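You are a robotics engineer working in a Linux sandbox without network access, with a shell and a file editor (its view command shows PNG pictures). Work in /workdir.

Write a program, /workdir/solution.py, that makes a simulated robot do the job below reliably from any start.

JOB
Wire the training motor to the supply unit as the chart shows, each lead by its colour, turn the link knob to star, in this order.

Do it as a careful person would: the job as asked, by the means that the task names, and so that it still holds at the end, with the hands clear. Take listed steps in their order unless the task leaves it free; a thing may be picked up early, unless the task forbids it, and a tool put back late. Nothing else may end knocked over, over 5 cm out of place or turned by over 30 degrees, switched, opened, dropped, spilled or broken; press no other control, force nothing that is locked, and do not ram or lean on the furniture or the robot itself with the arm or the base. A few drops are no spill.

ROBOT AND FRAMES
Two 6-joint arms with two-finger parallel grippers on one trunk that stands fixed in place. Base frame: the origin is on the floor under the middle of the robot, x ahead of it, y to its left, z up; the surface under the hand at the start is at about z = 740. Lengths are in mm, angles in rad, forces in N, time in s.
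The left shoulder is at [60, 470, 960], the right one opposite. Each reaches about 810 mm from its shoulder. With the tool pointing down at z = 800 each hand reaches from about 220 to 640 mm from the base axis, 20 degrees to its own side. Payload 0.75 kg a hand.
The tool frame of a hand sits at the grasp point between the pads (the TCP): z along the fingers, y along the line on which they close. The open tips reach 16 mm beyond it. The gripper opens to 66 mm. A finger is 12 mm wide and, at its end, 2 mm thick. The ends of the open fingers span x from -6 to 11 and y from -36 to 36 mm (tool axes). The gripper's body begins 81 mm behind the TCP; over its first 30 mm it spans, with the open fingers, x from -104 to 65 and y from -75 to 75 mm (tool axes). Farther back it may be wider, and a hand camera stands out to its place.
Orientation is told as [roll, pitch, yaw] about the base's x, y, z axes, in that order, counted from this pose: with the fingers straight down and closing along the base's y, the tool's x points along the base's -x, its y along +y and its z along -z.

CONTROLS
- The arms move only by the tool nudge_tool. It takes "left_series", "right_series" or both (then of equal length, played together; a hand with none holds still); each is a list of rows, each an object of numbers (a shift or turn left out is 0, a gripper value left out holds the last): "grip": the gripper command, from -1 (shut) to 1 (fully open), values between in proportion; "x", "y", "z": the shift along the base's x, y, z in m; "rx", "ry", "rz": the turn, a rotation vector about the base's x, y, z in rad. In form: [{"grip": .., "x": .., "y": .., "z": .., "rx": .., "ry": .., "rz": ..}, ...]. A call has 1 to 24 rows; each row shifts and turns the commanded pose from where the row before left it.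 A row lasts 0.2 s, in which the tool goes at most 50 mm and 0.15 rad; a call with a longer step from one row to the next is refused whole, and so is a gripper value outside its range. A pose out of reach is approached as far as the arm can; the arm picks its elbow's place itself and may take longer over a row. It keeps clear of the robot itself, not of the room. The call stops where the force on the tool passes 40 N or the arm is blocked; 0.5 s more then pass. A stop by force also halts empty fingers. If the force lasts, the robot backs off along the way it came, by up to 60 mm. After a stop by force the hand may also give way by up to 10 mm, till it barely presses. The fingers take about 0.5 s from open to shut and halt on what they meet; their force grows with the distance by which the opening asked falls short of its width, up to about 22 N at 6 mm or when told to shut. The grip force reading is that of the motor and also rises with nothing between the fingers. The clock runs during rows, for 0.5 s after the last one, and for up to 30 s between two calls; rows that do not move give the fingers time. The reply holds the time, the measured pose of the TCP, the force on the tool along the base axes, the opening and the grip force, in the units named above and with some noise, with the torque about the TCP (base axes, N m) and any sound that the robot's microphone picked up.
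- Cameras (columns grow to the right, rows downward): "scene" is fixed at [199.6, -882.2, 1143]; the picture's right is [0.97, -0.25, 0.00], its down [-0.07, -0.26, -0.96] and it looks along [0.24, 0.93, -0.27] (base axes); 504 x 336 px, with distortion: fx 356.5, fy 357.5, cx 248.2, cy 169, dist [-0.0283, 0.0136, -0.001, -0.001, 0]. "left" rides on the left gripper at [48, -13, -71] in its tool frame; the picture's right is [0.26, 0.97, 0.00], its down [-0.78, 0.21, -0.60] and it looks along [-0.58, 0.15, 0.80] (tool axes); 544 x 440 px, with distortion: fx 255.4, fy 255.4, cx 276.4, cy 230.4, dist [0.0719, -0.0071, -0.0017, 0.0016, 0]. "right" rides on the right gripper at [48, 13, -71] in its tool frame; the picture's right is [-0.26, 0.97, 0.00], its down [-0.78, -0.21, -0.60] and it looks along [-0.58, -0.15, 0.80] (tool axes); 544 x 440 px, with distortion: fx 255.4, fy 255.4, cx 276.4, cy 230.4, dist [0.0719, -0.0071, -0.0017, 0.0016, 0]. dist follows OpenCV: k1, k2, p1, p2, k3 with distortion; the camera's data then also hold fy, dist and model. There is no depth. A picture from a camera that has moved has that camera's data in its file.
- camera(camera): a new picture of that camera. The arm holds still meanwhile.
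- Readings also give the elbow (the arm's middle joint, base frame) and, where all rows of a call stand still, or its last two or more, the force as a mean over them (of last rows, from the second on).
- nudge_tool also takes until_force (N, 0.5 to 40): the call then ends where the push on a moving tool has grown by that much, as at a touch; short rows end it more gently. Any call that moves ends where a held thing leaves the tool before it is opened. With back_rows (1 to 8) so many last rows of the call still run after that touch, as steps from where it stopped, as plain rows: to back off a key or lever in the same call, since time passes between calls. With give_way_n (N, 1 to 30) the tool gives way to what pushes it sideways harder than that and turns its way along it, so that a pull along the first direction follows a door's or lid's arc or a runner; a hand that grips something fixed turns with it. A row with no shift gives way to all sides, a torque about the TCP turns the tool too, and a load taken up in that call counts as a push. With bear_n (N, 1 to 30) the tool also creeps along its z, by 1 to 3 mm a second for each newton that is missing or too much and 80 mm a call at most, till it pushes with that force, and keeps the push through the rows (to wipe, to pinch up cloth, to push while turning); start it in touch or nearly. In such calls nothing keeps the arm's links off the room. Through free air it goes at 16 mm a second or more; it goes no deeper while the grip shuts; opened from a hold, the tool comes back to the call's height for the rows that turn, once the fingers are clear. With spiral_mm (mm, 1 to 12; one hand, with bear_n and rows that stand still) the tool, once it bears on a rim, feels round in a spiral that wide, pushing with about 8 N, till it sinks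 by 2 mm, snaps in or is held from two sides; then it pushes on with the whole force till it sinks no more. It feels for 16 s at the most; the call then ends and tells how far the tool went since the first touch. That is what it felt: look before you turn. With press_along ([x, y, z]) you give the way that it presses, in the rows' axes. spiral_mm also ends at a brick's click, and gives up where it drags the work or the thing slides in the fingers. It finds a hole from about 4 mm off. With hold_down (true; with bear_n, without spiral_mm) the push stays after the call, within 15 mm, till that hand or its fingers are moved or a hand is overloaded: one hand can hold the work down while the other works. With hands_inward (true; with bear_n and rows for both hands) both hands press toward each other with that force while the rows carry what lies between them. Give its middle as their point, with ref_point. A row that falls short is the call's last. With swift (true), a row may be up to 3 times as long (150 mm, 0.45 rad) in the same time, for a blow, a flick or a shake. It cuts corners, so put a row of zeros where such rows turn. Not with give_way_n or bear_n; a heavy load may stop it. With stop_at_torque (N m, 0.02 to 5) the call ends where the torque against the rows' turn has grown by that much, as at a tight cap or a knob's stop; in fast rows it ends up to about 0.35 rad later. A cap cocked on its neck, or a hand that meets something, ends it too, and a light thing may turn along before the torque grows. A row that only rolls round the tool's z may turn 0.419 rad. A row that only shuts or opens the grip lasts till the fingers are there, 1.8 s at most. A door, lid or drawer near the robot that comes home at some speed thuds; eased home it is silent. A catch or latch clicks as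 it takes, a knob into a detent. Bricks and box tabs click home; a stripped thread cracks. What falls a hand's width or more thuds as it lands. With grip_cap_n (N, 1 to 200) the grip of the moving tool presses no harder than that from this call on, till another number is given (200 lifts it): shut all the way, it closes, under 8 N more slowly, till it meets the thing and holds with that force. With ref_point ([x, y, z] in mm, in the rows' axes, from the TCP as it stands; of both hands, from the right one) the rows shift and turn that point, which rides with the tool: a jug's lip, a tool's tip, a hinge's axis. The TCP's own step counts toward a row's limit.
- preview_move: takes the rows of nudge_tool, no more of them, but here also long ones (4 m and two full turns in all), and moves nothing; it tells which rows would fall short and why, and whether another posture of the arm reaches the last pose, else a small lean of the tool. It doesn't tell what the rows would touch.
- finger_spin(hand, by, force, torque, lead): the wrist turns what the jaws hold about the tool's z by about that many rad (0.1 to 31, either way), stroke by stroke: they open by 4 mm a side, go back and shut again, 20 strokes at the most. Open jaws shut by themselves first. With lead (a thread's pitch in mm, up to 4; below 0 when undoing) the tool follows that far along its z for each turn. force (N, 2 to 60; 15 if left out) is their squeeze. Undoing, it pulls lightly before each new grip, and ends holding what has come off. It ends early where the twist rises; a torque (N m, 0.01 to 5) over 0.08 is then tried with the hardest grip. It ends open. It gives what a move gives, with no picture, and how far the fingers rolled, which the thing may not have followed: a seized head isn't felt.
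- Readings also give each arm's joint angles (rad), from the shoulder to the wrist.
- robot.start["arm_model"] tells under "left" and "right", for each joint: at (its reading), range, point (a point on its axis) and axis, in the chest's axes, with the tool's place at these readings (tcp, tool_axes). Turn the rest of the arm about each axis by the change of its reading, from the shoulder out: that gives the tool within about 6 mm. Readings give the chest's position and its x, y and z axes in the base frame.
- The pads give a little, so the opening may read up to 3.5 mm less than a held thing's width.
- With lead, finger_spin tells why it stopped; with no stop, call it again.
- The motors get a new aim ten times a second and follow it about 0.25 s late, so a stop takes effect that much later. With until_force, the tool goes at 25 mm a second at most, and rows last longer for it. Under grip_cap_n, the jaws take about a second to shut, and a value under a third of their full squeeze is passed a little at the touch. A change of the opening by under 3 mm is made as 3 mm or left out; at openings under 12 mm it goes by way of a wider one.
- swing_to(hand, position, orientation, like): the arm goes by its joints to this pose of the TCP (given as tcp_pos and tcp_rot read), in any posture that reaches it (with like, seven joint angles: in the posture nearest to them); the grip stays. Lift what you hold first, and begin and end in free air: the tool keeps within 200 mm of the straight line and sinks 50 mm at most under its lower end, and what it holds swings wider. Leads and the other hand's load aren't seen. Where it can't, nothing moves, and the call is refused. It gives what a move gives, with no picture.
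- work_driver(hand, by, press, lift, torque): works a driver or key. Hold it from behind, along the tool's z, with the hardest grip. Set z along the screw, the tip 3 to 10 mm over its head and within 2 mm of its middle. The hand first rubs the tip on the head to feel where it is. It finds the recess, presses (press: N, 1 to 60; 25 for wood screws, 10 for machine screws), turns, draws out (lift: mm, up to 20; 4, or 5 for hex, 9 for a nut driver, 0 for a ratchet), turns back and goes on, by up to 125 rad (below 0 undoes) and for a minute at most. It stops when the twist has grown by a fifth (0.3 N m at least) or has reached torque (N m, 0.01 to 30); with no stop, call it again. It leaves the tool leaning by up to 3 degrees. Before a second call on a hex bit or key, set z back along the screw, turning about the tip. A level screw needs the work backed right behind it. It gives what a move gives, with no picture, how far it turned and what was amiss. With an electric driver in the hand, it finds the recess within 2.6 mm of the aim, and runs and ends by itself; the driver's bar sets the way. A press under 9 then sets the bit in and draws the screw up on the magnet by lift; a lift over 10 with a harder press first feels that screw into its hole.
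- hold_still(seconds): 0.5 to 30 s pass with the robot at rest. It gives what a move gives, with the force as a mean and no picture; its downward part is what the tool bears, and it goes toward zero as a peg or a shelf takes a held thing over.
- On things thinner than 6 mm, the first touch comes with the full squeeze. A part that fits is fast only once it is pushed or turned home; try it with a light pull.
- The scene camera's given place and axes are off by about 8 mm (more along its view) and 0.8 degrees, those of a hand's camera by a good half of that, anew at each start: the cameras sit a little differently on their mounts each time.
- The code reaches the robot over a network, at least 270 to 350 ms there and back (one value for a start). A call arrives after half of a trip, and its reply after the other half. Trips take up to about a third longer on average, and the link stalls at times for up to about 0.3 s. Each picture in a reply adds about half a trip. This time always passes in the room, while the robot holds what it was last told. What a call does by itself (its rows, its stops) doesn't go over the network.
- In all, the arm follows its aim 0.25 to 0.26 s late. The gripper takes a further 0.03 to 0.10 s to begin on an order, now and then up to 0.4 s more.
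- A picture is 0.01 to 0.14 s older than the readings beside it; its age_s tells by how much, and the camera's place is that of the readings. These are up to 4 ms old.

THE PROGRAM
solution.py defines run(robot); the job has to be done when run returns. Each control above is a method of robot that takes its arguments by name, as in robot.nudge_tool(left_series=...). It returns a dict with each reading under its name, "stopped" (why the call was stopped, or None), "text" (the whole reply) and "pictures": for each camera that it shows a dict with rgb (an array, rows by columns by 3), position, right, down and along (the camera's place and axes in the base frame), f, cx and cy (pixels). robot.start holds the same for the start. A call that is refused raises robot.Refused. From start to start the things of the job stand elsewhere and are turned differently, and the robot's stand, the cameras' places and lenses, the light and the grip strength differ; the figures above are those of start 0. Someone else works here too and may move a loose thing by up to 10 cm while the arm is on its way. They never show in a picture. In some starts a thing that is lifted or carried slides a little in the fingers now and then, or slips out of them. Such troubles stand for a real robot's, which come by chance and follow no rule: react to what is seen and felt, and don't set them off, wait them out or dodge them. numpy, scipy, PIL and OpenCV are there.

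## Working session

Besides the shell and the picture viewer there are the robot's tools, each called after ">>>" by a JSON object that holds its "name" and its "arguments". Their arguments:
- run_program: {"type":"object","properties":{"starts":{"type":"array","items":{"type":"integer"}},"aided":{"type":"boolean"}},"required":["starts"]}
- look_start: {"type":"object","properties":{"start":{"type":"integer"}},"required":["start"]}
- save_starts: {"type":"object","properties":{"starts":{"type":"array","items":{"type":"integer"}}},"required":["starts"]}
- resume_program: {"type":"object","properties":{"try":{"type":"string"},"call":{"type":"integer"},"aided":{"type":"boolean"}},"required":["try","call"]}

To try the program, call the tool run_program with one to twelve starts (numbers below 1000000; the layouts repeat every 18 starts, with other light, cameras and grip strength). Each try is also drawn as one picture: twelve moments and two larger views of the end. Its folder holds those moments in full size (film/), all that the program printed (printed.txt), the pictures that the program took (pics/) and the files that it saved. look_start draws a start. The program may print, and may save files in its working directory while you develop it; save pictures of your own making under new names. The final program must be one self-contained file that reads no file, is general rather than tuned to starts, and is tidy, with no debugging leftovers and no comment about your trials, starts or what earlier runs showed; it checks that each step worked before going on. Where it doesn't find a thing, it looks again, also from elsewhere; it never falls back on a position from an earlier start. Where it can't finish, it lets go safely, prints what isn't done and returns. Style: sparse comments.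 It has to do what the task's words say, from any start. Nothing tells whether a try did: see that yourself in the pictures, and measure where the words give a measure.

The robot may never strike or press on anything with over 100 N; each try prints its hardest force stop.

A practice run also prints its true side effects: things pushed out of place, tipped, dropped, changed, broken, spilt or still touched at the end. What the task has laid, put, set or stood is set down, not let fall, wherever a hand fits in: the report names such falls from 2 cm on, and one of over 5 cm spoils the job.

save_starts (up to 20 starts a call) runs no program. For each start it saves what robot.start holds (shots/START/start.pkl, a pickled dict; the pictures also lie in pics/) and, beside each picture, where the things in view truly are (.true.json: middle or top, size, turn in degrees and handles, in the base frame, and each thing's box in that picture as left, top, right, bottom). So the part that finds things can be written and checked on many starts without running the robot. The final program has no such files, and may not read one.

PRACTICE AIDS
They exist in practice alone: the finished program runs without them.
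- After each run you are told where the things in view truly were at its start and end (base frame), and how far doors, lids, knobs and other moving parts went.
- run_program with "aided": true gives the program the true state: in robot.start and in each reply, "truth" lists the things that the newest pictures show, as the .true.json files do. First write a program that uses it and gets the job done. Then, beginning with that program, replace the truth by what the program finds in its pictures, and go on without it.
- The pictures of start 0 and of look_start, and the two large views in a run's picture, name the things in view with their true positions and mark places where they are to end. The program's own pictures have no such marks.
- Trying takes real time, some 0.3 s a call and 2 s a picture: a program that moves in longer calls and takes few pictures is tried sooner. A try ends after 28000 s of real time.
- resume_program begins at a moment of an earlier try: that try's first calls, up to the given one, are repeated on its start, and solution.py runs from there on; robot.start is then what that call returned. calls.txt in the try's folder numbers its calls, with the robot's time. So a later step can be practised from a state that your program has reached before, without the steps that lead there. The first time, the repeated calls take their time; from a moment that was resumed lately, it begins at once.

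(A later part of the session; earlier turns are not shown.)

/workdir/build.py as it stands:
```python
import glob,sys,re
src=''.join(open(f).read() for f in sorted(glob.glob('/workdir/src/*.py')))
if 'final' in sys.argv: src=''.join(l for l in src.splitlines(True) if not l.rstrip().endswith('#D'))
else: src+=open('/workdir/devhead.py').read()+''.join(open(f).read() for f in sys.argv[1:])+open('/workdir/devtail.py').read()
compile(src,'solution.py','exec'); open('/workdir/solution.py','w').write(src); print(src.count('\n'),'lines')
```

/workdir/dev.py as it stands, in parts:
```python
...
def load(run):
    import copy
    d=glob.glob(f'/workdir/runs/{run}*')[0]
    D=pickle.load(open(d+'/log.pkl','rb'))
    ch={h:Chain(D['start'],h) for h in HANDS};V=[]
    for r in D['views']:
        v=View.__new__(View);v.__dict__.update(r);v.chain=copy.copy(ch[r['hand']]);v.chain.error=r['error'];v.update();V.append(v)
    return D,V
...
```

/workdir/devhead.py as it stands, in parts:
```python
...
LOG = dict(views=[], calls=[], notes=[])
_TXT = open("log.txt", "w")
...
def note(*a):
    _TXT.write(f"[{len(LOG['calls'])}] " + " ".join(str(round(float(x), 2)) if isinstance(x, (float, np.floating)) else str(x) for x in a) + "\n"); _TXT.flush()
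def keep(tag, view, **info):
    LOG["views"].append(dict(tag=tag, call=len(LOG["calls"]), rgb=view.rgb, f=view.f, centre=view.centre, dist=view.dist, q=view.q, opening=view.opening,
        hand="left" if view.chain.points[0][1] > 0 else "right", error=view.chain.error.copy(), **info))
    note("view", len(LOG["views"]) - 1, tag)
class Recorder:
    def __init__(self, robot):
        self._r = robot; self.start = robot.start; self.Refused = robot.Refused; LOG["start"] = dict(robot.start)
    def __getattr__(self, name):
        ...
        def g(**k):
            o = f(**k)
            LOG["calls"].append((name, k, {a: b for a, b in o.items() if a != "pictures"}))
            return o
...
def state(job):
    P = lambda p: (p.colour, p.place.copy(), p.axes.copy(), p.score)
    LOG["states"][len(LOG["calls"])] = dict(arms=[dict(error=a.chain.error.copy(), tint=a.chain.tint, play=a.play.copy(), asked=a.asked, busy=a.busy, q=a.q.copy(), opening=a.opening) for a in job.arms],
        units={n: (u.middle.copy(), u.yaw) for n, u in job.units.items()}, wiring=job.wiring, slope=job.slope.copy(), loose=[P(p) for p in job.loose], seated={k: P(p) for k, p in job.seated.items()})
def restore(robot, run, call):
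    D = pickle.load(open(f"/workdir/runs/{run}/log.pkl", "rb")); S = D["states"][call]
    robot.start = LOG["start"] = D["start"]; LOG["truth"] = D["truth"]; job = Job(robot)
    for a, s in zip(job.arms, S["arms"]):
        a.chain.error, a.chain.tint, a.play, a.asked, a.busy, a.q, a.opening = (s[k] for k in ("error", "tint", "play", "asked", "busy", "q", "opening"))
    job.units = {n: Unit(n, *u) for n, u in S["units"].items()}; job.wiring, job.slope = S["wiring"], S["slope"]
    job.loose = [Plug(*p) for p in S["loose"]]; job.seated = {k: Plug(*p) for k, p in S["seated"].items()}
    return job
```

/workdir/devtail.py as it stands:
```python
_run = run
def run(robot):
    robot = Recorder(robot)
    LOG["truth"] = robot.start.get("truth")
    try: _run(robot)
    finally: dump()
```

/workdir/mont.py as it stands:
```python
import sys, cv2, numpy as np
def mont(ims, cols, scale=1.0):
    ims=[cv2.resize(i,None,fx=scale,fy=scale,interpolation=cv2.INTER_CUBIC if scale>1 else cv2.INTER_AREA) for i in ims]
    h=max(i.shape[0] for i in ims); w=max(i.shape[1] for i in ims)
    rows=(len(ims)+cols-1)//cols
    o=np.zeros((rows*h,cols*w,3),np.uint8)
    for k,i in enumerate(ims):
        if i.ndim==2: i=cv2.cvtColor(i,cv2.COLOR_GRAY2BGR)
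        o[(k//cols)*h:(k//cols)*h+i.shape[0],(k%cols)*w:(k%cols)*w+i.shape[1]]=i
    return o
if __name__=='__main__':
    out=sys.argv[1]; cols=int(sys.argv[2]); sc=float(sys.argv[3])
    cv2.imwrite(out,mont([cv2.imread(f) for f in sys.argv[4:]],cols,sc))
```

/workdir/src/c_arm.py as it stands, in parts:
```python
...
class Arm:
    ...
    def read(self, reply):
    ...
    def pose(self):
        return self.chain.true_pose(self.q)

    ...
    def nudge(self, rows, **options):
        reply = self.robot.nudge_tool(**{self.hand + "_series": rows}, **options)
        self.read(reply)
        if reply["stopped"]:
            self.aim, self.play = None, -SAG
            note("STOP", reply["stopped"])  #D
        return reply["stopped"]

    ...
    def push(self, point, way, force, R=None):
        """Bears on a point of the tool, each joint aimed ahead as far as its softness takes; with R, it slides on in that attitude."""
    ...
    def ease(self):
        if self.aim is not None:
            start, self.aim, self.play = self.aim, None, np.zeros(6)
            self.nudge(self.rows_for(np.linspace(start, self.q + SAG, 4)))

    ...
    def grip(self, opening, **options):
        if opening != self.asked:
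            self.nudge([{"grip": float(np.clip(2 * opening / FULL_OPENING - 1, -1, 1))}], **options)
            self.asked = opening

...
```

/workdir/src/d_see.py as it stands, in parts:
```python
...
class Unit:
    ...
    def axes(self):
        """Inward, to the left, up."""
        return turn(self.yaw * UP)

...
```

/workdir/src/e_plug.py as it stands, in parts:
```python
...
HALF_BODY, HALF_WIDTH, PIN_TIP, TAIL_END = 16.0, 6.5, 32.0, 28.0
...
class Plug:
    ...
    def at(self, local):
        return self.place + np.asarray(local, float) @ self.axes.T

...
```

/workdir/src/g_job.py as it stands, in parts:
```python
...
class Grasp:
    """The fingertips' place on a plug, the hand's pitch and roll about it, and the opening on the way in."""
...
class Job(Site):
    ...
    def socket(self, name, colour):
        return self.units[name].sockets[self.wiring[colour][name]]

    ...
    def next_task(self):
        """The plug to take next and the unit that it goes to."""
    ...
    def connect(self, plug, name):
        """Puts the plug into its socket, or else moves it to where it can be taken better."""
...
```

```bash
cd /workdir && cat t29.py && grep -vE "^\[[0-9]+\] view" runs/015_start10/log.txt | sed -n 1,70p | cut -c1-170
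```

```text
exec(open('dev.py').read())
import re
def row(D,i,col):
    o=D['calls'][i-1][2]; T=o.get('truth',[])
    P=[t for t in T if t['name']==col+' plug' and t['centre'][2]>770]
    if not P: return ''
    t=P[0]; c=np.array(t['centre']); e=min([u for u in T if u['name']==col+' lead'][0]['corners'],key=lambda q:np.linalg.norm(q-c))
    return f"{i}:{c.astype(int)} d{(c-e).astype(int)} t{t['tilt']:.0f} y{t['yaw']:.0f} {t['foot_top_z']}"
for run,col,idx in (('013_start8','green',(80,84,86,87,88,90,94)),('013_start8','grey',(146,150,151,152,153,154,160)),('015_start8','green',(74,79,82,85,89,93,103)),('015_start8','blue',(123,128,133,139,142)),('015_start10','green',(74,79,82,85,93,105,113,122,175,186)),('015_start10','blue',(230,240,247,259,277)),('015_start10','grey',(390,400,407)),('015_start10','black',(546,556,563,594,625))):
    D=pickle.load(open(f'runs/{run}/log.pkl','rb')); print(run,col)
    for i in idx: print('   ',row(D,i,col),D['calls'][i-1][2].get('left_moment'))
[49] support [ 53  40 119 171 145  68 117  94 130 147  29   5   6  15 147  46  43 165 160  29  79  10]
[49] units ['supply', 'motor'] {'brown': {'supply': 0, 'motor': 2}, 'black': {'supply': 1, 'motor': 1}, 'grey': {'supply': 2, 'motor': 3}, 'blue': {'supply': 3, 'motor': 
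[62] supply [530.93 234.2  790.33] 0.33 [8, 8, 8, 11, 11]
[62] motor [532.59 -15.52 789.4 ] 0.22 [9, 10, 11, 10, 9]
[62] loose brown[ 434 -199]1.61 brown[386 303]1.57 black[489 300]1.62 black[ 469 -207]1.44 grey[356 -38]1.49 grey[407 460]1.26 blue[ 439 -102]1.65 blue[383 388]1.57 green
[62] bench [ -3.     3.48 742.91] [ 0.27 -5.04  0.94  0.76  0.06  0.9   0.17 -0.65 -0.16 -0.34  0.08 -0.2  -0.47  0.14 -0.14 -0.42]
[62] TASK green supply left 15.0 [353.52 270.46 749.45]
[64] grasp 0.39 (array([-4. ,  0. , -2.8]), array([15.,  0.]), 26)
[67] near [352.49 270.89 748.51] 5.72 [-0.85  1.9 ] 1.0 1.0 T[352 276 746] e[0.4 2.9 2.4]
[70]   down [-0.3  -0.22  0.1 ] [-0.2 -1.2  2.9]
[71] shut 11.9 [-1.94 -0.   14.01] 15.18 T[350 276 747] e[1.8 2.9 1.4]
[74] hold 11.9 1.0 [2.25 0.57 2.11] 3.68 T[487 144 785] e[2.4 3.8 2.1]
[74] ring None roll 0.0 486.91
[75]   in 12 [-0.34 -0.55  0.13] T[495 148 795] e[2.4 4.2 2.5]
[76]   in 7 [0.36 0.13 0.17] T[499 149 792] e[3.1 4.4 2.5]
[77]   in 3 [-0.12  0.35 -0.57] T[502 150 789] e[2.9 4.2 2.5]
[78]   in 0 [ 0.44 -0.98 -0.02] T[505 149 788] e[2.8 4.1 2.3]
[79]   in -2.5 [ 0.43 -1.04  1.86] T[507 149 788] e[2.8 4.3 2.6]
[80]   slide 4 [3.99 0.31 0.5 ] [-9.   3.6  1.3] T[509 150 789] e[2.4 4.4 1.7]
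[81]   slide 7 [5.55 0.36 0.84] [-12.6   3.5  -0.7] T[510 150 789] e[2.9 4.6 2.1]
[82]   slide 9 [6.75 0.47 0.72] [-13.4   3.7  -1. ] T[511 151 789] e[3.1 3.7 2. ]
[83]   slide 10 [8.86 0.55 0.93] [-10.9   1.3  -1.6] T[513 151 789] e[3.3 3.8 2.1]
[84]   slide 11 [10.53  0.72  0.91] [-15.8   4.5  -2.7] T[515 151 789] e[2.9 4.  2.1]
[85]   slide 12 [10.63  0.63  0.83] [-19.9   5.2   1.5] T[515 151 789] e[3.  3.9 2. ]
[86]   push 15 [11.53  0.48  0.85] [-5.7 -7.1 -2.6]  T[516 151 789] e[2.9 3.9 2. ]
[87]   push 18 [11.49  0.52  0.93] [-14.5  -2.8  -4.6]  T[516 151 789] e[2.9 4.  2. ]
[88]   push 21 [11.6   0.5   0.89] [-11.2  -6.1  -4.1]  T[516 151 789] e[3.  4.1 2. ]
[89]   push 23 [11.74  0.5   1.01] [-21.   -2.1  -4. ]  T[516 151 789] e[3.1 4.1 2. ]
[90]   push 25 [11.89  0.43  1.09] [-16.8  -5.1  -4.1]  T[516 151 789] e[3.3 4.2 2.1]
[91]   push 27 [12.22  0.23  1.28] [-23.   -1.3  -3.9]  T[516 151 789] e[3.6 4.1 2.2]
[92]   push 29 [12.19  0.29  1.43] [-31.1   2.1  -5.9]  T[516 151 789] e[3.6 4.2 2.3]
[93]   push 31 [12.42  0.12  1.65] [-27.5  -2.8  -4.8]  T[516 151 789] e[3.8 4.2 2.4]
[94] MISSED
[105] hold 11.9 1.0 [-0.29 -0.33 -0.87] -1.03 T[486 142 788] e[3.2 4.5 1.8]
[105] ring [ 0.   -0.03  0.37] roll 0.0 494.99
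[106]   in 12 [-1.33 -1.83  1.35] T[494 147 797] e[2.3 4.1 1.6]
[107]   in 7 [-0.35  0.26  0.67] T[499 150 793] e[2.4 3.6 2. ]
[108]   in 3 [ 0.58 -0.95  0.73] T[503 149 791] e[2.5 3.7 1.8]
[109]   in 0 [-0.19  0.47 -0.79] T[504 150 787] e[3.2 4.5 2.6]
[110]   in -2.5 [-0.57  0.33 -0.25] T[506 150 787] e[2.9 4.6 1.6]
[111]   slide 4 [ 2.34 -0.11 -1.46] [-10.7   3.4   3.1] T[507 150 787] e[2.7 4.  1.9]
[112]   slide 7 [6.08 0.24 0.33] [-13.    5.1  -0.4] T[511 150 788] e[2.5 4.5 2.6]
[113]   slide 9 [10.62  0.32  0.51] [-13.5   4.6  -2.3] T[515 150 788] e[3.  4.5 2.7]
[114]   slide 10 [11.7   0.28  0.35] [-18.3   6.1  -0.3] T[516 150 788] e[3.1 4.5 2.5]
[115]   push 15 [12.33  0.29  0.39] [-19.1   4.4  -5.1]  T[517 151 788] e[2.7 3.6 2.6]
[116]   push 18 [12.63  0.24  0.5 ] [-19.1   1.6  -4.5]  T[517 151 788] e[3.  3.7 2.6]
[117]   push 21 [12.96  0.27  0.71] [-25.9   2.9  -6.3]  T[517 151 788] e[3.4 3.9 2.8]
[118]   push 23 [12.94  0.2   0.62] [-25.3   3.2  -5.8]  T[517 151 789] e[3.3 3.8 1.7]
[119]   push 25 [13.19 -0.05  0.74] [-27.5   3.   -5.6]  T[517 151 789] e[3.6 3.7 1.8]
[120]   push 27 [13.3  -0.13  1.02] [-30.4   3.7  -6.2]  T[517 151 789] e[3.7 3.8 2. ]
[121]   push 29 [13.41 -0.18  1.24] [-30.6   1.3  -4.4]  T[517 151 789] e[3.8 3.8 2.2]
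[122]   push 31 [13.64 -0.61  1.66] [-32.7   2.6  -6.2]  T[517 151 789] e[4.1 3.5 2.5]
[123] MISSED
[135] hold 11.9 1.0 [-0.46  0.26 -0.14] 0.41 T[484 141 786] e[3.4 3.9 2.3]
[135] ring [ 0.   -0.21  0.15] roll 0.0 493.23
[136]   in 12 [-0.74 -0.03  0.66] T[494 151 796] e[3.  3.8 1.9]
[137]   in 7 [-0.04  0.53  0.58] T[499 152 793] e[2.7 4.  2. ]
[138]   in 3 [ 0.42 -0.81  0.84] T[502 151 791] e[3.4 4.1 1.9]
[139]   in 0 [-1.13 -0.33 -0.73] T[504 152 788] e[2.3 3.9 1.6]
[140]   in -2.5 [-0.56  0.07 -0.88] T[506 153 786] e[2.8 3.8 2.1]
[141]   slide 4 [ 1.54  2.42 -2.49] [-12.    4.    2.6] T[506 152 786] e[2.9 4.6 1.9]
[142]   slide 7 [ 1.73  2.49 -2.49] [-10.9   1.5   3. ] T[506 152 786] e[3.1 4.5 1.9]
[143]   slide 9 [ 1.71  2.46 -2.55] [-16.2   4.8   3.3] T[506 152 786] e[3.1 4.5 1.8]
[144]   slide 10 [ 1.79  2.41 -2.63] [-21.2   7.7   2.3] T[506 152 786] e[3.2 4.5 1.7]
[145]   slide 11 [ 1.82  2.4  -2.53] [-22.4   6.9   2.2] T[506 152 786] e[3.2 4.4 1.9]
[146]   slide 12 [ 1.81  2.44 -2.62] [-19.7   4.9   2. ] T[506 152 786] e[3.2 4.5 1.8]
[146] MISSED
[151] hold 11.9 1.0 [ 0.07 -0.23 -0.13] 0.0 T[485 144 788] e[2.7 4.  1.7]
[151] ring None roll 0.0 492.9
[152]   in 12 [-1.09 -2.46  0.01] T[494 144 795] e[2.6 4.2 2.2]
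```

```bash
cd /workdir && ls runs/015_start10 && ls runs/015_start10/pics | sed -n '1,6p;50,60p' && sed -n '1,3p;70,76p' runs/015_start10/calls.txt | cut -c1-200 && cat runs/015_start10/pics/$(ls runs/015_start10/pics | grep json | sed -n 30p) | head -c 700; cat t28.py | head -40
```

```text
calls.txt
film
film.png
log.pkl
log.txt
pics
printed.txt
solution.py
000_left.json
000_left.png
000_right.json
000_right.png
000_scene.json
000_scene.png
061_right.png
064_right.json
064_right.png
066_right.json
066_right.png
069_right.json
069_right.png
073_left.json
073_left.png
075_left.json
075_left.png
1 2.3 s nudge_tool
2 5.3 s nudge_tool
3 7.1 s nudge_tool
70 149.9 s nudge_tool
71 151.2 s nudge_tool
72 152.8 s nudge_tool
73 157.2 s nudge_tool
74 157.5 s camera
75 159.2 s nudge_tool
76 160.6 s nudge_tool
{"position": [388.6, 215.1, 866.8], "right": [-0.3508, 0.9297, -0.1119], "down": [0.557, 0.3032, 0.7732], "along": [0.7528, 0.2089, -0.6242], "f": 255.4, "cx": 276.4, "cy": 230.4, "fy": 255.4, "dist": [0.0719, -0.0071, -0.0017, 0.0016, 0], "model": "radial", "age_s": 0.05}exec(open('dev.py').read())
D0=pickle.load(open('runs/013_start8/log.pkl','rb')); ch=Chain(D0['start'],'left')
def show(calls):
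    for i,(n,k,o) in calls:
        if n!='nudge_tool': continue
        q=np.array(o['left_joint angles'])[JOINTS]; p,R,pts,ax=ch.links(q)
        tau=-(np.cross(ax,p-pts)@np.array(o['left_contact_force'])/1000+ax@np.array(o['left_moment']))
        ux=np.cross(ax,p+R@[-30,0,24]-pts)[:,0]/1000
        print(i+1,q,np.array(o['left_tcp_pos']),'tau',tau,'F0 %.1f'%(tau[0]/ux[0]),'rest',tau-ux*tau[0]/ux[0])
np.set_printoptions(precision=3)
show(list(enumerate(D0['calls']))[75:90]); print()
show(list(enumerate(D0['calls']))[141:156]); print()
show(enumerate(pickle.load(open('runs/014_start8/log.pkl','rb'))['calls']))
print(np.linalg.norm(ch.tcp-ch.points[4]), np.linalg.norm(ch.points[2]-ch.points[1]), np.linalg.norm(ch.points[4]-ch.points[2]))
```

```bash
cd /workdir && python - <<'EOF'
s=open('devhead.py').read()
s=s.replace('''+ "\\n"); _TXT.flush()''','''+ "\\n"); _TXT.flush()
    if LOG.get("break") == len(LOG["calls"]): LOG["break"] = None; raise Resumed
class Resumed(BaseException): pass''')
s=s.replace('''            o = f(**k)
            LOG["calls"].append((name, k, {a: b for a, b in o.items() if a != "pictures"}))''','''            if self.queue:
                n, _, o = self.queue.pop(0); assert n == name, (n, name, len(LOG["calls"]))
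            else: o = f(**k)
            LOG["calls"].append((name, k, {a: b for a, b in o.items() if a != "pictures" or name == "camera"}))''')
s=s.replace('self._r = robot; self.start','self.queue = []; self._r = robot; self.start')
s=s.replace('def restore(robot, run, call):\n    D = pickle.load(open(f"/workdir/runs/{run}/log.pkl", "rb")); S = D["states"][call]',
'''def restore(robot, run, upto):
    D = pickle.load(open(f"/workdir/runs/{run}/log.pkl", "rb")); call = max(c for c in D["states"] if c <= upto); S = D["states"][call]
    LOG["calls"][:] = D["calls"][:call]; robot.queue = D["calls"][call:upto]; LOG["states"] = {c: s for c, s in D["states"].items() if c <= upto}''')
s=s.replace('''    return job
''','''    job.failures = {c: [(p, Grasp(*g)) for p, g in v] for c, v in S.get("failures", {}).items()}
    for v in D["views"]:
        o = D["calls"][v["call"] - 1][2]
        if call < v["call"] <= upto and "pictures" not in o:
            ch = job.arms[v["hand"] == "right"].chain; p, R = ch.pose(v["q"]); A = R @ ch.mount[1]
            o["pictures"] = {v["hand"]: dict(rgb=v["rgb"], f=v["f"][0], fy=v["f"][1], cx=v["centre"][0], cy=v["centre"][1], dist=v["dist"], position=p + R @ ch.mount[0], right=A[:, 0], down=A[:, 1], along=A[:, 2])}
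    return job
def replay(robot, run, upto):
    job = restore(robot, run, upto); LOG["break"] = upto
    try: job.connect(*job.next_task())
    except Resumed: pass
    return job
def pose_truth(arm, colour):
    P = [t for t in arm.reply.get("truth", []) if t["name"] == colour + " plug" and t["centre"][2] > 770]
    return " ".join(f"T{np.array(t['centre']).astype(int)} t{t['tilt']:.0f} y{t['yaw']:.0f}" for t in P)
''')
s=s.replace('seated={k: P(p) for k, p in job.seated.items()})','seated={k: P(p) for k, p in job.seated.items()},\n        failures={c: [(p, (*g.spot, g.pitch, g.roll, g.opening)) for p, g in v] for c, v in job.failures.items()})')
open('devhead.py','w').write(s)
EOF
cat > exp_b.py <<'EOF'

def report(job, arm, name, tag):
    tip = arm.held.at([PIN_TIP, 0, 0]); p, R = arm.pose; A = R @ arm.held.axes; box = job.units[name]
    note(tag, (p + R @ tip - job.socket(name, arm.held.colour)) @ box.axes, np.degrees([np.arcsin(A[2, 0]), A[:, 0] @ box.axes[:, 1]]), arm.force, arm.reply[arm.hand + "_moment"], arm.opening, arm.heard, pose_truth(arm, arm.held.colour))

def run(robot):
    job = replay(robot, "015_start10", 114); arm = job.arms[0]; name = "supply"
    tip = arm.held.at([PIN_TIP, 0, 0]); axes = job.units[name].axes
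    report(job, arm, name, "start")
    for f in [(20, 0, 0), (20, 0, -2), (20, 0, -4), (20, 0, -6), (20, -2, -6), (20, -4, -4), (20, -5, 0), (20, -3, 3), (20, 0, 5), (20, 4, 3), (20, 5, 0), (20, 4, -4), (20, 0, -8), (20, 0, -3), (24, 0, -3), (27, 0, -4), (30, 0, -5)]:
        arm.push(tip, axes @ np.array(f, float), 1)
        report(job, arm, name, str(f))
        if arm.heard: break
    arm.ease()
    report(job, arm, name, "eased")
EOF
python build.py exp_b.py
```

```text
1589 lines
```

>>> {"name": "resume_program", "arguments": {"try": "015_start10", "call": 114, "aided": true}}

```text
start 10: the program ran to its end; ended at 240 s after 18 calls; force stops 0; side effects: mw green lead a is still touched; picture: runs/016_start10/film.png
truly, at the start (base frame, mm): brown lead middle [414.0, 50.0, 743.0]; brown plug middle [384.0, 308.0, 752.0], turned 28.0 degrees; brown plug middle [432.0, -211.0, 746.0], turned 164.0 degrees; black lead middle [477.0, 43.0, 743.0]; black plug middle [489.0, 305.0, 746.0], turned 44.0 degrees; black plug middle [465.0, -219.0, 746.0], turned 56.0 degrees; grey lead middle [385.0, 206.0, 743.0]; grey plug middle [408.0, 465.0, 746.0], turned 9.0 degrees; grey plug middle [351.0, -51.0, 746.0], turned 2.0 degrees; blue lead middle [426.0, 139.0, 744.0]; blue plug middle [382.0, 394.0, 747.0], turned -84.0 degrees; blue plug middle [434.0, -115.0, 746.0], turned -9.0 degrees; green lead middle [336.0, 16.0, 743.0]; green plug middle [352.0, 276.0, 746.0], turned 166.0 degrees; green plug middle [305.0, -242.0, 746.0], turned -165.0 degrees; link knob middle [582.0, -20.0, 830.0], turned to -45.0 degrees (shut -45.0, open 45.0)
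truly, at the end (base frame, mm): brown lead middle [414.0, 50.0, 743.0]; brown plug middle [384.0, 308.0, 752.0], turned 28.0 degrees; brown plug middle [432.0, -211.0, 746.0], turned 164.0 degrees; black lead middle [477.0, 43.0, 743.0]; black plug middle [489.0, 305.0, 746.0], turned 44.0 degrees; black plug middle [465.0, -219.0, 746.0], turned 56.0 degrees; grey lead middle [386.0, 206.0, 743.0]; grey plug middle [408.0, 466.0, 746.0], turned 21.0 degrees; grey plug middle [351.0, -51.0, 746.0], turned 7.0 degrees; blue lead middle [426.0, 139.0, 744.0]; blue plug middle [382.0, 394.0, 747.0], turned -84.0 degrees; blue plug middle [434.0, -115.0, 746.0], turned -9.0 degrees; green lead middle [363.0, -13.0, 753.0]; green plug middle [518.0, 151.0, 788.0], turned 110.0 degrees; green plug middle [301.0, -263.0, 746.0], turned 136.0 degrees; relay middle [360.0, -435.0, 758.0], turned -78.0 degrees
truly, parts that move: link knob turns from -45 (shut) to 45 (open) degrees: -45 at the start, -45 to -45 on the way, -45 at the end
```

```bash
cd /workdir && tail -n 21 runs/016_start10/log.txt | cut -c1-190
```

```text
[113]   slide 9 [10.62  0.32  0.51] [-13.5   4.6  -2.3] T[515 150 788] e[3.  4.5 2.7]
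[114]   slide 10 [11.7   0.28  0.35] [-18.3   6.1  -0.3] T[516 150 788] e[3.1 4.5 2.5]
[114] start [11.7   0.21  0.35] [ 0.39 -0.47] [-18.3   6.1  -0.3] [-0.06, 0.13, 0.08] 11.9  T[516 150 788] t89 y-167
[115] (20, 0, 0) [12.83  0.2   0.56] [ 0.44 -0.65] [-18.9  -1.7  -6.1] [-0.27, 0.5, 0.16] 11.9  T[517 151 789] t89 y176
[116] (20, 0, -2) [13.09  0.09  0.72] [ 0.59 -0.93] [-23.8   3.2  -3.9] [-0.42, 0.21, 0.21] 11.9  T[518 151 788] t89 y171
[117] (20, 0, -4) [13.23  0.12  0.53] [ 0.7  -1.12] [-21.3   0.5  -0.1] [-0.26, 0.34, 0.11] 11.9  T[518 151 788] t89 y159
[118] (20, 0, -6) [13.41  0.16  0.5 ] [ 0.84 -1.33] [-19.6   0.4   2.2] [-0.31, 0.22, 0.15] 11.9  T[518 151 788] t89 y146
[119] (20, -2, -6) [13.42 -0.17  0.61] [ 0.95 -1.8 ] [-24.1   5.9   1.7] [-0.26, 0.01, 0.28] 11.9  T[518 151 788] t89 y137
[120] (20, -4, -4) [13.4  -0.2   0.59] [ 0.92 -1.79] [-19.7   3.4  -0.5] [-0.02, 0.43, 0.27] 11.9  T[518 151 788] t89 y134
[121] (20, -5, 0) [13.32 -0.4   0.61] [ 0.92 -2.09] [-24.    8.5  -7.1] [-0.25, 0.38, 0.2] 11.9  T[518 151 788] t89 y132
[122] (20, -3, 3) [13.49 -0.62  0.75] [ 0.96 -2.14] [-21.8   4.4  -8. ] [-0.3, 0.36, 0.26] 11.9  T[518 151 788] t89 y132
[123] (20, 0, 5) [13.57 -0.64  0.97] [ 1.03 -2.4 ] [-19.3   0.5  -9.6] [-0.35, 0.37, 0.19] 11.9  T[518 151 788] t89 y132
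[124] (20, 4, 3) [13.79 -0.45  1.11] [ 1.18 -2.49] [-19.6  -4.3  -6.2] [-0.38, 0.5, 0.1] 11.9  T[518 151 788] t88 y130
[125] (20, 5, 0) [13.89 -0.33  1.2 ] [ 1.28 -2.53] [-21.3  -3.2  -3.2] [-0.49, 0.23, 0.19] 11.9  T[518 151 788] t88 y128
[126] (20, 4, -4) [13.98 -0.26  1.15] [ 1.31 -2.46] [-19.2  -4.1   0.9] [-0.21, 0.52, 0.06] 11.9  T[518 151 788] t89 y125
[127] (20, 0, -8) [13.89 -0.35  1.06] [ 1.48 -2.63] [-23.5   2.6   5.9] [-0.24, 0.09, 0.09] 11.9  T[518 151 788] t89 y119
[128] (20, 0, -3) [13.87 -0.38  1.17] [ 1.48 -2.7 ] [-19.3  -1.2   0.8] [-0.15, 0.47, 0.27] 11.9  T[518 151 788] t89 y117
[129] (24, 0, -3) [13.91 -0.4   1.22] [ 1.53 -2.78] [-28.9   4.1  -2. ] [-0.43, 0.14, 0.23] 11.9  T[518 151 788] t89 y115
[130] (27, 0, -4) [13.99 -0.41  1.1 ] [ 1.56 -2.78] [-30.    3.7  -1.1] [-0.51, 0.23, 0.23] 11.9  T[518 151 788] t89 y113
[131] (30, 0, -5) [14.12 -0.55  1.2 ] [ 1.67 -3.03] [-34.2   4.4  -0.8] [-0.51, 0.28, 0.2] 11.9  T[518 151 788] t89 y110
[132] eased [13.65 -0.4   1.26] [ 1.6  -2.96] [-5.3  2.4 -0.1] [-0.05, -0.24, 0.09] 11.9  T[518 151 788] t89 y110
```

```bash
cd /workdir && cat > t30.py <<'EOF'
exec(open('dev.py').read())
def rows(run,col,a,b):
    D=pickle.load(open(f'runs/{run}/log.pkl','rb')); print(run,col)
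    for i in range(a,min(b,len(D['calls']))+1):
        n,k,o=D['calls'][i-1]
        if n!='nudge_tool': continue
        P=[t for t in o.get('truth',[]) if t['name']==col+' plug' and t['centre'][2]>770]
        t=P[0] if P else None
        print(i,o['time_s'],len(k['left_series']),np.array(o['left_tcp_pos']),np.round(np.degrees(o['left_tcp_rot']),1),np.array(o['left_contact_force']),o['left_moment'],o['left_finger_force'],o.get('heard',''),(o['stopped'] or '')[:20],t and (t['centre'],t['tilt'],t['yaw']))
    return D
rows('013_start8','green',84,92)
rows('013_start8','grey',149,156)
D=rows('014_start8','green',1,30)
print([t for t in D['calls'][-1][2]['truth'] if 'green' in t['name']])
print(D['calls'][-2][2]['text'])
EOF
python t30.py
```

```text
013_start8 green
84 176.1 3 [500.5   9.8 801.7] [-17.4 -11.6   4.8] [-12.8   4.7  -0.4] [-0.08, 0.11, 0.08] 29.5   ([507.0, 0.0, 788.0], 93, -77.0)
85 177.6 3 [500.9   9.7 801.4] [-17.4 -11.7   4.7] [-7.1 -3.1 -2.4] [0.05, 0.55, -0.04] 28.9   ([508.0, 0.0, 787.0], 93, -76.0)
86 179.1 3 [504.5  10.2 801.6] [-17.2 -12.4   4.5] [-21.9  10.3  -2.9] [-0.23, 0.2, -0.05] 29.2   ([511.0, 0.0, 787.0], 92, -81.0)
87 180.5 3 [509.3  10.7 803.8] [-17.3 -12.7   4.6] [-22.    8.5  -1. ] [-0.09, 0.3, 0.01] 29.0   ([516.0, 0.0, 789.0], 88, -97.0)
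88 182.0 3 [511.3  10.1 804. ] [-17.1 -12.3   4.3] [-28.2  10.8   1.1] [-0.17, 0.33, 0.02] 29.1   ([518.0, 0.0, 789.0], 88, -99.0)
89 183.6 3 [511.6  10.2 803.5] [-16.7 -12.3   3.9] [ 7.4 -7.   3.1] [0.16, 0.0, 0.08] 29.2  stopped in row 3 (le ([518.0, 0.0, 789.0], 88, -98.0)
90 185.1 3 [511.5  10.2 803.5] [-16.7 -12.3   3.9] [ 6.8 -7.3  3. ] [0.2, -0.03, 0.02] 29.0   ([518.0, 0.0, 789.0], 88, -97.0)
92 186.8 1 [510.8   8.8 803.8] [-17.1 -12.1   4.1] [ 3.2 -2.5  0.5] [0.08, 0.06, 0.09] 0.1   ([518.0, 0.0, 788.0], 91, -87.0)
013_start8 grey
149 276.4 3 [498.5  86.  799.7] [ -2.3 -11.9   1. ] [-12.    6.2   0.2] [-0.09, 0.03, 0.06] 29.1   ([507.0, 80.0, 789.0], 90, 52.0)
150 277.9 3 [498.9  86.2 798.9] [ -2. -12.   1.] [-15.4   8.8  -1.9] [-0.17, 0.06, 0.07] 29.7   ([507.0, 80.0, 789.0], 90, 63.0)
151 279.5 3 [502.1  86.  798.6] [ -1.9 -12.3   0.8] [-10.    2.9  -4.1] [-0.01, 0.49, -0.01] 29.1   ([510.0, 80.0, 788.0], 90, 65.0)
152 281.0 3 [507.8  86.6 798.8] [ -2.1 -12.7   0.7] [-19.7   7.3  -3.8] [-0.25, 0.28, -0.13] 29.6   ([516.0, 80.0, 788.0], 90, 121.0)
153 282.4 3 [509.4  86.  798.6] [ -1.8 -12.6   0.7] [-26.4   9.4  -2.6] [-0.25, 0.2, 0.07] 29.3   ([517.0, 80.0, 788.0], 90, 120.0)
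154 283.9 3 [513.9  86.1 798.7] [ -1.7 -12.8   0.5] [-27.7   8.7  -4.4] [-0.18, 0.09, -0.05] 29.5 snap  ([522.0, 80.0, 788.0], 89, 127.0)
155 285.3 3 [514.4  85.4 798.6] [ -1.3 -12.4   0.3] [-30.6   7.9  -1.1] [0.03, 0.17, 0.12] 28.5   ([522.0, 80.0, 788.0], 89, 131.0)
156 286.8 3 [514.   85.5 798.4] [ -1.2 -12.3   0.3] [-1.1  0.4  2.9] [0.02, -0.16, 0.03] 28.7   ([522.0, 80.0, 788.0], 89, 131.0)
014_start8 green
1 186.6 3 [511.4  10.1 803.7] [-16.7 -12.3   3.8] [-7.3 -0.6 -1.1] [0.05, 0.18, 0.02] 28.9   ([518.0, 0.0, 789.0], 88, -97.0)
2 188.0 3 [511.5  10.1 803.7] [-16.6 -12.4   3.8] [-5.9 -3.7 -1. ] [-0.01, 0.43, -0.1] 28.7   ([518.0, 0.0, 789.0], 88, -97.0)
3 189.4 3 [511.4  10.1 803.8] [-16.6 -12.4   3.8] [-19.    7.8  -2.9] [-0.26, 0.12, -0.03] 29.1   ([518.0, 0.0, 789.0], 88, -97.0)
4 190.9 3 [511.5  10.  803.8] [-16.6 -12.4   3.8] [-17.8   3.9  -1.5] [-0.2, 0.12, 0.03] 28.6   ([518.0, 0.0, 789.0], 88, -97.0)
5 192.4 3 [511.6  10.  803.7] [-16.6 -12.5   3.8] [-11.   -5.1  -1.9] [-0.01, 0.51, -0.01] 28.5   ([518.0, 0.0, 789.0], 88, -97.0)
6 193.8 3 [511.6  10.  803.8] [-16.5 -12.5   3.7] [-17.2   0.6  -1.5] [-0.02, 0.58, 0.05] 29.3   ([518.0, 0.0, 789.0], 88, -97.0)
7 195.2 3 [511.6   9.9 803.9] [-16.3 -12.4   3.6] [-31.5  12.9  -3.8] [-0.46, 0.19, 0.02] 29.1   ([518.0, 0.0, 789.0], 88, -98.0)
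8 196.7 3 [512.8   9.9 803.7] [-16.3 -12.7   3.6] [-12.5  -8.1  -0.3] [0.1, 0.07, 0.28] 29.0   ([519.0, 0.0, 789.0], 88, -98.0)
9 198.1 3 [515.3  10.4 803.9] [-16.5 -13.3   3.6] [-26.1   3.6  -6.1] [-0.41, 0.24, 0.03] 29.0 snap  ([522.0, 0.0, 789.0], 88, -99.0)
10 199.8 3 [515.1  10.7 803.5] [-16.7 -13.3   4.1] [ 7.3 -7.8  2. ] [0.14, -0.11, 0.11] 29.0   ([522.0, 0.0, 789.0], 88, -98.0)
[{'name': 'green lead', 'centre': [429.0, -162.0, 754.0], 'corners': [[424.0, -382.0, 747.0], [424.0, -382.0, 747.0], [490.0, 1.0, 790.0], [417.0, -11.0, 771.0]], 'top_z': 790.0}, {'name': 'green plug', 'centre': [522.0, 0.0, 789.0], 'size': [13.0, 13.0, 48.0], 'yaw': -98.0, 'tilt': 88, 'foot_top_z': [780.0, 797.0]}, {'name': 'green plug', 'centre': [418.0, -413.0, 746.0], 'size': [13.0, 13.0, 48.0], 'yaw': 164.0, 'tilt': 90, 'foot_top_z': [740.0, 753.0]}]
time_s: 198.1
left_tcp_pos: [515.3, 10.4, 803.9]
left_tcp_rot: [-0.288, -0.232, 0.063]
left_contact_force: [-26.1, 3.6, -6.1]
left_moment: [-0.41, 0.24, 0.03]
left_gripper_width: 12.0
left_finger_force: 29.0
left_joint angles: [0.782, 1.012, 0.0, 0.822, 0.03, 0.942, 0.799]
left_elbow: [263.1, 268.1, 1069.1]
right_tcp_pos: [297.2, -430.4, 1030.2]
right_tcp_rot: [0.037, -0.003, 0.024]
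right_contact_force: [0.4, -0.1, 0.5]
right_moment: [-0.04, -0.03, -0.01]
right_gripper_width: 66.0
right_finger_force: 0.0
right_joint angles: [0.136, -0.393, 0.0, 2.063, 0.037, 1.463, 0.106]
right_elbow: [1.1, -478.0, 1260.0]
left joints allow a turn about the tool's z of: [3.84, -2.269]
chest position: [-0.2, 0.0, 960.0]
chest axes: [[1.0, 0.0, 0.0003], [0.0, 1.0, 0.0001], [-0.0003, -0.0001, 1.0]]
heard: snap
stops so far: 1, the hardest at 40 N
```

```bash
cd /workdir && python - <<'EOF'
s=open('exp_b.py').read()
s=s[:s.index('def run')]
open('exp_0.py','w').write(s)
open('exp_b.py','w').write('''
def run(robot):
    job = replay(robot, "015_start10", 114); arm = job.arms[0]; name = "supply"
    tip = arm.held.at([PIN_TIP, 0, 0]); axes = job.units[name].axes
    report(job, arm, name, "start")
    way = [float(x) for x in axes[:, 0]]
    for o in [dict(bear_n=12), dict(bear_n=16), dict(bear_n=20), dict(bear_n=25), dict(bear_n=30), dict(bear_n=30, spiral_mm=2)]:
        arm.nudge([{"x": 0.0}] * 6, press_along=way, **o)
        report(job, arm, name, str(o)); note(arm.reply["time_s"], arm.reply["left_finger_force"], [l for l in arm.reply["text"].splitlines() if not l.startswith(("left_", "right_", "chest", "time", "left joints"))])
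        if arm.heard: break
''')
EOF
python build.py exp_0.py exp_b.py
```

```text
1589 lines
```

>>> {"name": "resume_program", "arguments": {"try": "015_start10", "call": 114, "aided": true}}

```text
start 10: the program ran to its end; ended at 218 s after 2 calls; force stops 0; side effects: mw green lead a is still touched; picture: runs/017_start10/film.png
truly, at the start (base frame, mm): brown lead middle [414.0, 50.0, 743.0]; brown plug middle [384.0, 308.0, 752.0], turned 28.0 degrees; brown plug middle [432.0, -211.0, 746.0], turned 164.0 degrees; black lead middle [477.0, 43.0, 743.0]; black plug middle [489.0, 305.0, 746.0], turned 44.0 degrees; black plug middle [465.0, -219.0, 746.0], turned 56.0 degrees; grey lead middle [385.0, 206.0, 743.0]; grey plug middle [408.0, 465.0, 746.0], turned 9.0 degrees; grey plug middle [351.0, -51.0, 746.0], turned 2.0 degrees; blue lead middle [426.0, 139.0, 744.0]; blue plug middle [382.0, 394.0, 747.0], turned -84.0 degrees; blue plug middle [434.0, -115.0, 746.0], turned -9.0 degrees; green lead middle [336.0, 16.0, 743.0]; green plug middle [352.0, 276.0, 746.0], turned 166.0 degrees; green plug middle [305.0, -242.0, 746.0], turned -165.0 degrees; link knob middle [582.0, -20.0, 830.0], turned to -45.0 degrees (shut -45.0, open 45.0)
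truly, at the end (base frame, mm): brown lead middle [414.0, 50.0, 743.0]; brown plug middle [384.0, 308.0, 752.0], turned 28.0 degrees; brown plug middle [432.0, -211.0, 746.0], turned 164.0 degrees; black lead middle [477.0, 43.0, 743.0]; black plug middle [489.0, 305.0, 746.0], turned 44.0 degrees; black plug middle [465.0, -219.0, 746.0], turned 56.0 degrees; grey lead middle [386.0, 206.0, 743.0]; grey plug middle [408.0, 466.0, 746.0], turned 21.0 degrees; grey plug middle [351.0, -51.0, 746.0], turned 7.0 degrees; blue lead middle [426.0, 139.0, 744.0]; blue plug middle [382.0, 394.0, 747.0], turned -84.0 degrees; blue plug middle [434.0, -115.0, 746.0], turned -9.0 degrees; green lead middle [364.0, -15.0, 753.0]; green plug middle [522.0, 150.0, 788.0], turned 163.0 degrees; green plug middle [301.0, -263.0, 746.0], turned 140.0 degrees; relay middle [360.0, -435.0, 758.0], turned -78.0 degrees
truly, parts that move: link knob turns from -45 (shut) to 45 (open) degrees: -45 at the start, -45 to -45 on the way, -45 at the end
```

```bash
cd /workdir && sed -n '/ start /,$p' runs/017_start10/log.txt | cut -c1-330
```

```text
[114] start [11.7   0.21  0.35] [ 0.39 -0.47] [-18.3   6.1  -0.3] [-0.06, 0.13, 0.08] 11.9  T[516 150 788] t89 y-167
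[115] {'bear_n': 12} [13.11  0.06  0.18] [-0.   -0.52] [-23.5   8.    2.2] [-0.09, -0.07, 0.0] 11.9  T[518 150 788] t89 y171
[115] 216.0 25.9 []
[116] {'bear_n': 16} [17.53 -0.14 -0.11] [-0.5  -0.25] [-28.8  12.    4.7] [-0.1, -0.23, 0.16] 11.9 snap T[522 150 788] t89 y163
[116] 218.1 25.9 ['heard: snap']
```

```bash
cd /workdir && cat > exp_b.py <<'EOF'

def run(robot):
    job = replay(robot, "015_start10", 77); arm = job.arms[0]; name = "supply"
    tip = arm.held.at([PIN_TIP, 0, 0]); axes = job.units[name].axes
    report(job, arm, name, "start")
    way = [float(x) for x in axes[:, 0]]
    for o in [dict(bear_n=18, spiral_mm=3), dict(bear_n=20), dict(bear_n=25), dict(bear_n=30)]:
        arm.nudge([{"x": 0.0}] * 6, press_along=way, **o)
        report(job, arm, name, str(o)); note(arm.reply["time_s"], arm.reply["left_finger_force"], [l for l in arm.reply["text"].splitlines() if not l.startswith(("left_", "right_", "chest", "time", "left joints"))])
        if arm.heard: break
    arm.nudge([{"x": 0.0}] * 3); report(job, arm, name, "still")
    arm.grip(20); report(job, arm, name, "open")
EOF
python build.py exp_0.py exp_b.py
```

```text
1591 lines
```

>>> {"name": "resume_program", "arguments": {"try": "015_start10", "call": 77, "aided": true}}

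```text
start 10: the program ran to its end; ended at 172 s after 4 calls; force stops 1, the hardest at 40 N; side effects: none; picture: runs/018_start10/film.png
truly, at the start (base frame, mm): brown lead middle [414.0, 50.0, 743.0]; brown plug middle [384.0, 308.0, 752.0], turned 28.0 degrees; brown plug middle [432.0, -211.0, 746.0], turned 164.0 degrees; black lead middle [477.0, 43.0, 743.0]; black plug middle [489.0, 305.0, 746.0], turned 44.0 degrees; black plug middle [465.0, -219.0, 746.0], turned 56.0 degrees; grey lead middle [385.0, 206.0, 743.0]; grey plug middle [408.0, 465.0, 746.0], turned 9.0 degrees; grey plug middle [351.0, -51.0, 746.0], turned 2.0 degrees; blue lead middle [426.0, 139.0, 744.0]; blue plug middle [382.0, 394.0, 747.0], turned -84.0 degrees; blue plug middle [434.0, -115.0, 746.0], turned -9.0 degrees; green lead middle [336.0, 16.0, 743.0]; green plug middle [352.0, 276.0, 746.0], turned 166.0 degrees; green plug middle [305.0, -242.0, 746.0], turned -165.0 degrees; link knob middle [582.0, -20.0, 830.0], turned to -45.0 degrees (shut -45.0, open 45.0)
truly, at the end (base frame, mm): brown lead middle [414.0, 50.0, 743.0]; brown plug middle [384.0, 308.0, 752.0], turned 28.0 degrees; brown plug middle [432.0, -211.0, 746.0], turned 164.0 degrees; black lead middle [477.0, 43.0, 743.0]; black plug middle [489.0, 305.0, 746.0], turned 44.0 degrees; black plug middle [465.0, -219.0, 746.0], turned 56.0 degrees; grey lead middle [386.0, 206.0, 743.0]; grey plug middle [408.0, 466.0, 746.0], turned 28.0 degrees; grey plug middle [351.0, -51.0, 746.0], turned 15.0 degrees; blue lead middle [426.0, 139.0, 744.0]; blue plug middle [382.0, 394.0, 747.0], turned -84.0 degrees; blue plug middle [434.0, -115.0, 746.0], turned -9.0 degrees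; green lead middle [366.0, -17.0, 752.0]; green plug middle [522.0, 150.0, 788.0], turned 69.0 degrees; green plug middle [301.0, -266.0, 746.0], turned 137.0 degrees; relay middle [360.0, -435.0, 758.0], turned -78.0 degrees
truly, parts that move: link knob turns from -45 (shut) to 45 (open) degrees: -45 at the start, -45 to -45 on the way, -45 at the end
```

```bash
cd /workdir && sed -n '/ start /,$p' runs/018_start10/log.txt | cut -c1-330
```

```text
[77] start [-2.53  0.06  1.17] [-0.09 -0.22] [-8.3  5.6  0.9] [0.0, -0.04, 0.04] 11.9  T[502 150 789] t88 y170
[78] STOP stopped in row 6 (left hand): it sank and bears again, or is held from two sides; the commanded pose is now the measured one
[78] {'bear_n': 18, 'spiral_mm': 3} [14.9  -0.2  -1.74] [-2.21 -0.4 ] [ 6.  -5.7  1.4] [0.06, 0.0, -0.05] 11.9  T[520 150 788] t89 y151
[78] 167.1 25.9 ['the left tool went since the first touch: [9.3, 0.2, -0.9]', 'stopped in row 6 (left hand): it sank and bears again, or is held from two sides; the commanded pose is now the measured one']
[79] STOP stopped in row 6 (left hand): the force on the tool passed its limit at 40 N (the readings are from after the stop); the commanded pose is now the measured one
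[79] {'bear_n': 20} [17.54 -0.51 -5.16] [-5.24 -0.14] [ 3.5 -2.9  2.4] [-0.07, -0.07, -0.01] 12.2 snap T[522 150 788] t91 y59
[79] 169.3 25.9 ['heard: snap', 'stops so far: 1, the hardest at 40 N', 'stopped in row 6 (left hand): the force on the tool passed its limit at 40 N (the readings are from after the stop); the commanded pose is now the measured one']
[80] still [17.48 -0.34 -5.2 ] [-5.26 -0.13] [ 3.7 -3.4  0.8] [0.06, 0.11, 0.04] 12.2 snap T[522 150 788] t91 y60
[81] open [18.07 -0.64 -4.95] [-5.06 -0.21] [ 0.5 -0.8  0.5] [0.0, 0.11, -0.02] 19.9 snap T[522 150 788] t91 y69
```

```bash
cd /workdir && cat > exp_b.py <<'EOF'

def run(robot):
    job = replay(robot, "015_start10", 114); arm = job.arms[0]; name = "supply"
    tip = arm.held.at([PIN_TIP, 0, 0]); axes = job.units[name].axes
    report(job, arm, name, "start")
    way = [float(x) for x in axes[:, 0]]
    def extra(): note("     ", arm.reply["time_s"], [l for l in arm.reply["text"].splitlines() if not l.startswith(("left_", "right_", "chest", "time", "left joints"))])
    R = arm.pose[1]
    for F in (14, 17, 20, 23, 26):
        arm.push(tip, axes[:, 0], F, R); report(job, arm, name, f"guided {F}")
        if arm.heard: break
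    arm.push(tip, axes[:, 0], 12, R); report(job, arm, name, f"guided 12")
    arm.nudge([{"x": 0.0}] * 6, press_along=way, bear_n=18); report(job, arm, name, "bear"); extra()
    arm.nudge([{"x": 0.0}] * 3); report(job, arm, name, "still"); extra()
    arm.ease(); report(job, arm, name, "eased")
    arm.nudge([{"x": 0.0}] * 3); report(job, arm, name, "still"); extra()
    arm.grip(20); report(job, arm, name, "open")
    arm.nudge([{"x": 0.0}] * 3); report(job, arm, name, "still"); extra()
EOF
python build.py exp_0.py exp_b.py
```

```text
1597 lines
```

>>> {"name": "resume_program", "arguments": {"try": "015_start10", "call": 114, "aided": true}}

```text
start 10: the program ran to its end; ended at 229 s after 10 calls; force stops 0; side effects: none; picture: runs/019_start10/film.png
truly, at the start (base frame, mm): brown lead middle [414.0, 50.0, 743.0]; brown plug middle [384.0, 308.0, 752.0], turned 28.0 degrees; brown plug middle [432.0, -211.0, 746.0], turned 164.0 degrees; black lead middle [477.0, 43.0, 743.0]; black plug middle [489.0, 305.0, 746.0], turned 44.0 degrees; black plug middle [465.0, -219.0, 746.0], turned 56.0 degrees; grey lead middle [385.0, 206.0, 743.0]; grey plug middle [408.0, 465.0, 746.0], turned 9.0 degrees; grey plug middle [351.0, -51.0, 746.0], turned 2.0 degrees; blue lead middle [426.0, 139.0, 744.0]; blue plug middle [382.0, 394.0, 747.0], turned -84.0 degrees; blue plug middle [434.0, -115.0, 746.0], turned -9.0 degrees; green lead middle [336.0, 16.0, 743.0]; green plug middle [352.0, 276.0, 746.0], turned 166.0 degrees; green plug middle [305.0, -242.0, 746.0], turned -165.0 degrees; link knob middle [582.0, -20.0, 830.0], turned to -45.0 degrees (shut -45.0, open 45.0)
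truly, at the end (base frame, mm): brown lead middle [414.0, 50.0, 743.0]; brown plug middle [384.0, 308.0, 752.0], turned 28.0 degrees; brown plug middle [432.0, -211.0, 746.0], turned 164.0 degrees; black lead middle [477.0, 43.0, 743.0]; black plug middle [489.0, 305.0, 746.0], turned 44.0 degrees; black plug middle [465.0, -219.0, 746.0], turned 56.0 degrees; grey lead middle [386.0, 206.0, 743.0]; grey plug middle [408.0, 466.0, 746.0], turned 21.0 degrees; grey plug middle [351.0, -51.0, 746.0], turned 7.0 degrees; blue lead middle [426.0, 139.0, 744.0]; blue plug middle [382.0, 394.0, 747.0], turned -84.0 degrees; blue plug middle [434.0, -115.0, 746.0], turned -9.0 degrees; green lead middle [365.0, -14.0, 753.0]; green plug middle [522.0, 150.0, 788.0], turned 128.0 degrees; green plug middle [301.0, -263.0, 746.0], turned 143.0 degrees; relay middle [360.0, -435.0, 758.0], turned -78.0 degrees
truly, parts that move: link knob turns from -45 (shut) to 45 (open) degrees: -45 at the start, -45 to -45 on the way, -45 at the end
```

```bash
cd /workdir && sed -n '/ start /,$p' runs/019_start10/log.txt | cut -c1-330
```

```text
[114] start [11.7   0.21  0.35] [ 0.39 -0.47] [-18.3   6.1  -0.3] [-0.06, 0.13, 0.08] 11.9  T[516 150 788] t89 y-167
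[115] guided 14 [13.11  0.09  0.19] [ 0.37 -0.62] [-18.4   2.4  -0.5] [-0.01, 0.47, 0.2] 11.9  T[518 150 788] t89 y175
[116] guided 17 [15.49  0.12  0.07] [ 0.58 -1.03] [-22.7   4.6  -1.7] [-0.04, 0.5, 0.19] 11.9  T[520 151 788] t89 y156
[117] guided 20 [17.58 -0.05  0.42] [ 0.72 -1.06] [-25.2   4.9  -0.7] [-0.16, 0.33, 0.12] 11.9 snap T[522 151 788] t89 y159
[118] guided 12 [17.58 -0.05  0.42] [ 0.72 -1.06] [-23.6   9.2   1.7] [-0.11, -0.11, 0.05] 11.9 snap T[522 151 788] t89 y160
[119] bear [17.88 -0.24  0.13] [-0.08 -0.86] [-30.6  12.4   4.5] [-0.13, -0.17, 0.23] 11.9 snap T[522 150 788] t89 y154
[119]       221.9 []
[120] still [17.85 -0.33  0.02] [-0.13 -0.79] [-30.8  10.4   4.3] [-0.11, -0.22, 0.22] 11.9 snap T[522 150 788] t89 y155
[120]       223.3 []
[121] eased [17.5  -0.16  0.13] [-0.46 -0.86] [-13.6   8.    0.8] [-0.05, -0.16, 0.11] 11.9 snap T[522 150 788] t89 y153
[122] still [17.45 -0.11  0.14] [-0.48 -0.86] [-11.4   8.6   1.2] [-0.04, -0.1, 0.1] 11.9 snap T[522 150 788] t89 y152
[122]       226.1 []
[123] open [20.58 -2.27  2.91] [ 0.15 -1.01] [-7.2  4.4  1.1] [0.03, 0.08, 0.11] 19.9 snap T[522 150 788] t89 y128
[124] still [20.97 -2.34  2.92] [ 0.17 -1.  ] [-6.2  4.6  1. ] [0.01, 0.14, 0.07] 19.9 snap T[522 150 788] t89 y128
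[124]       228.8 []
```

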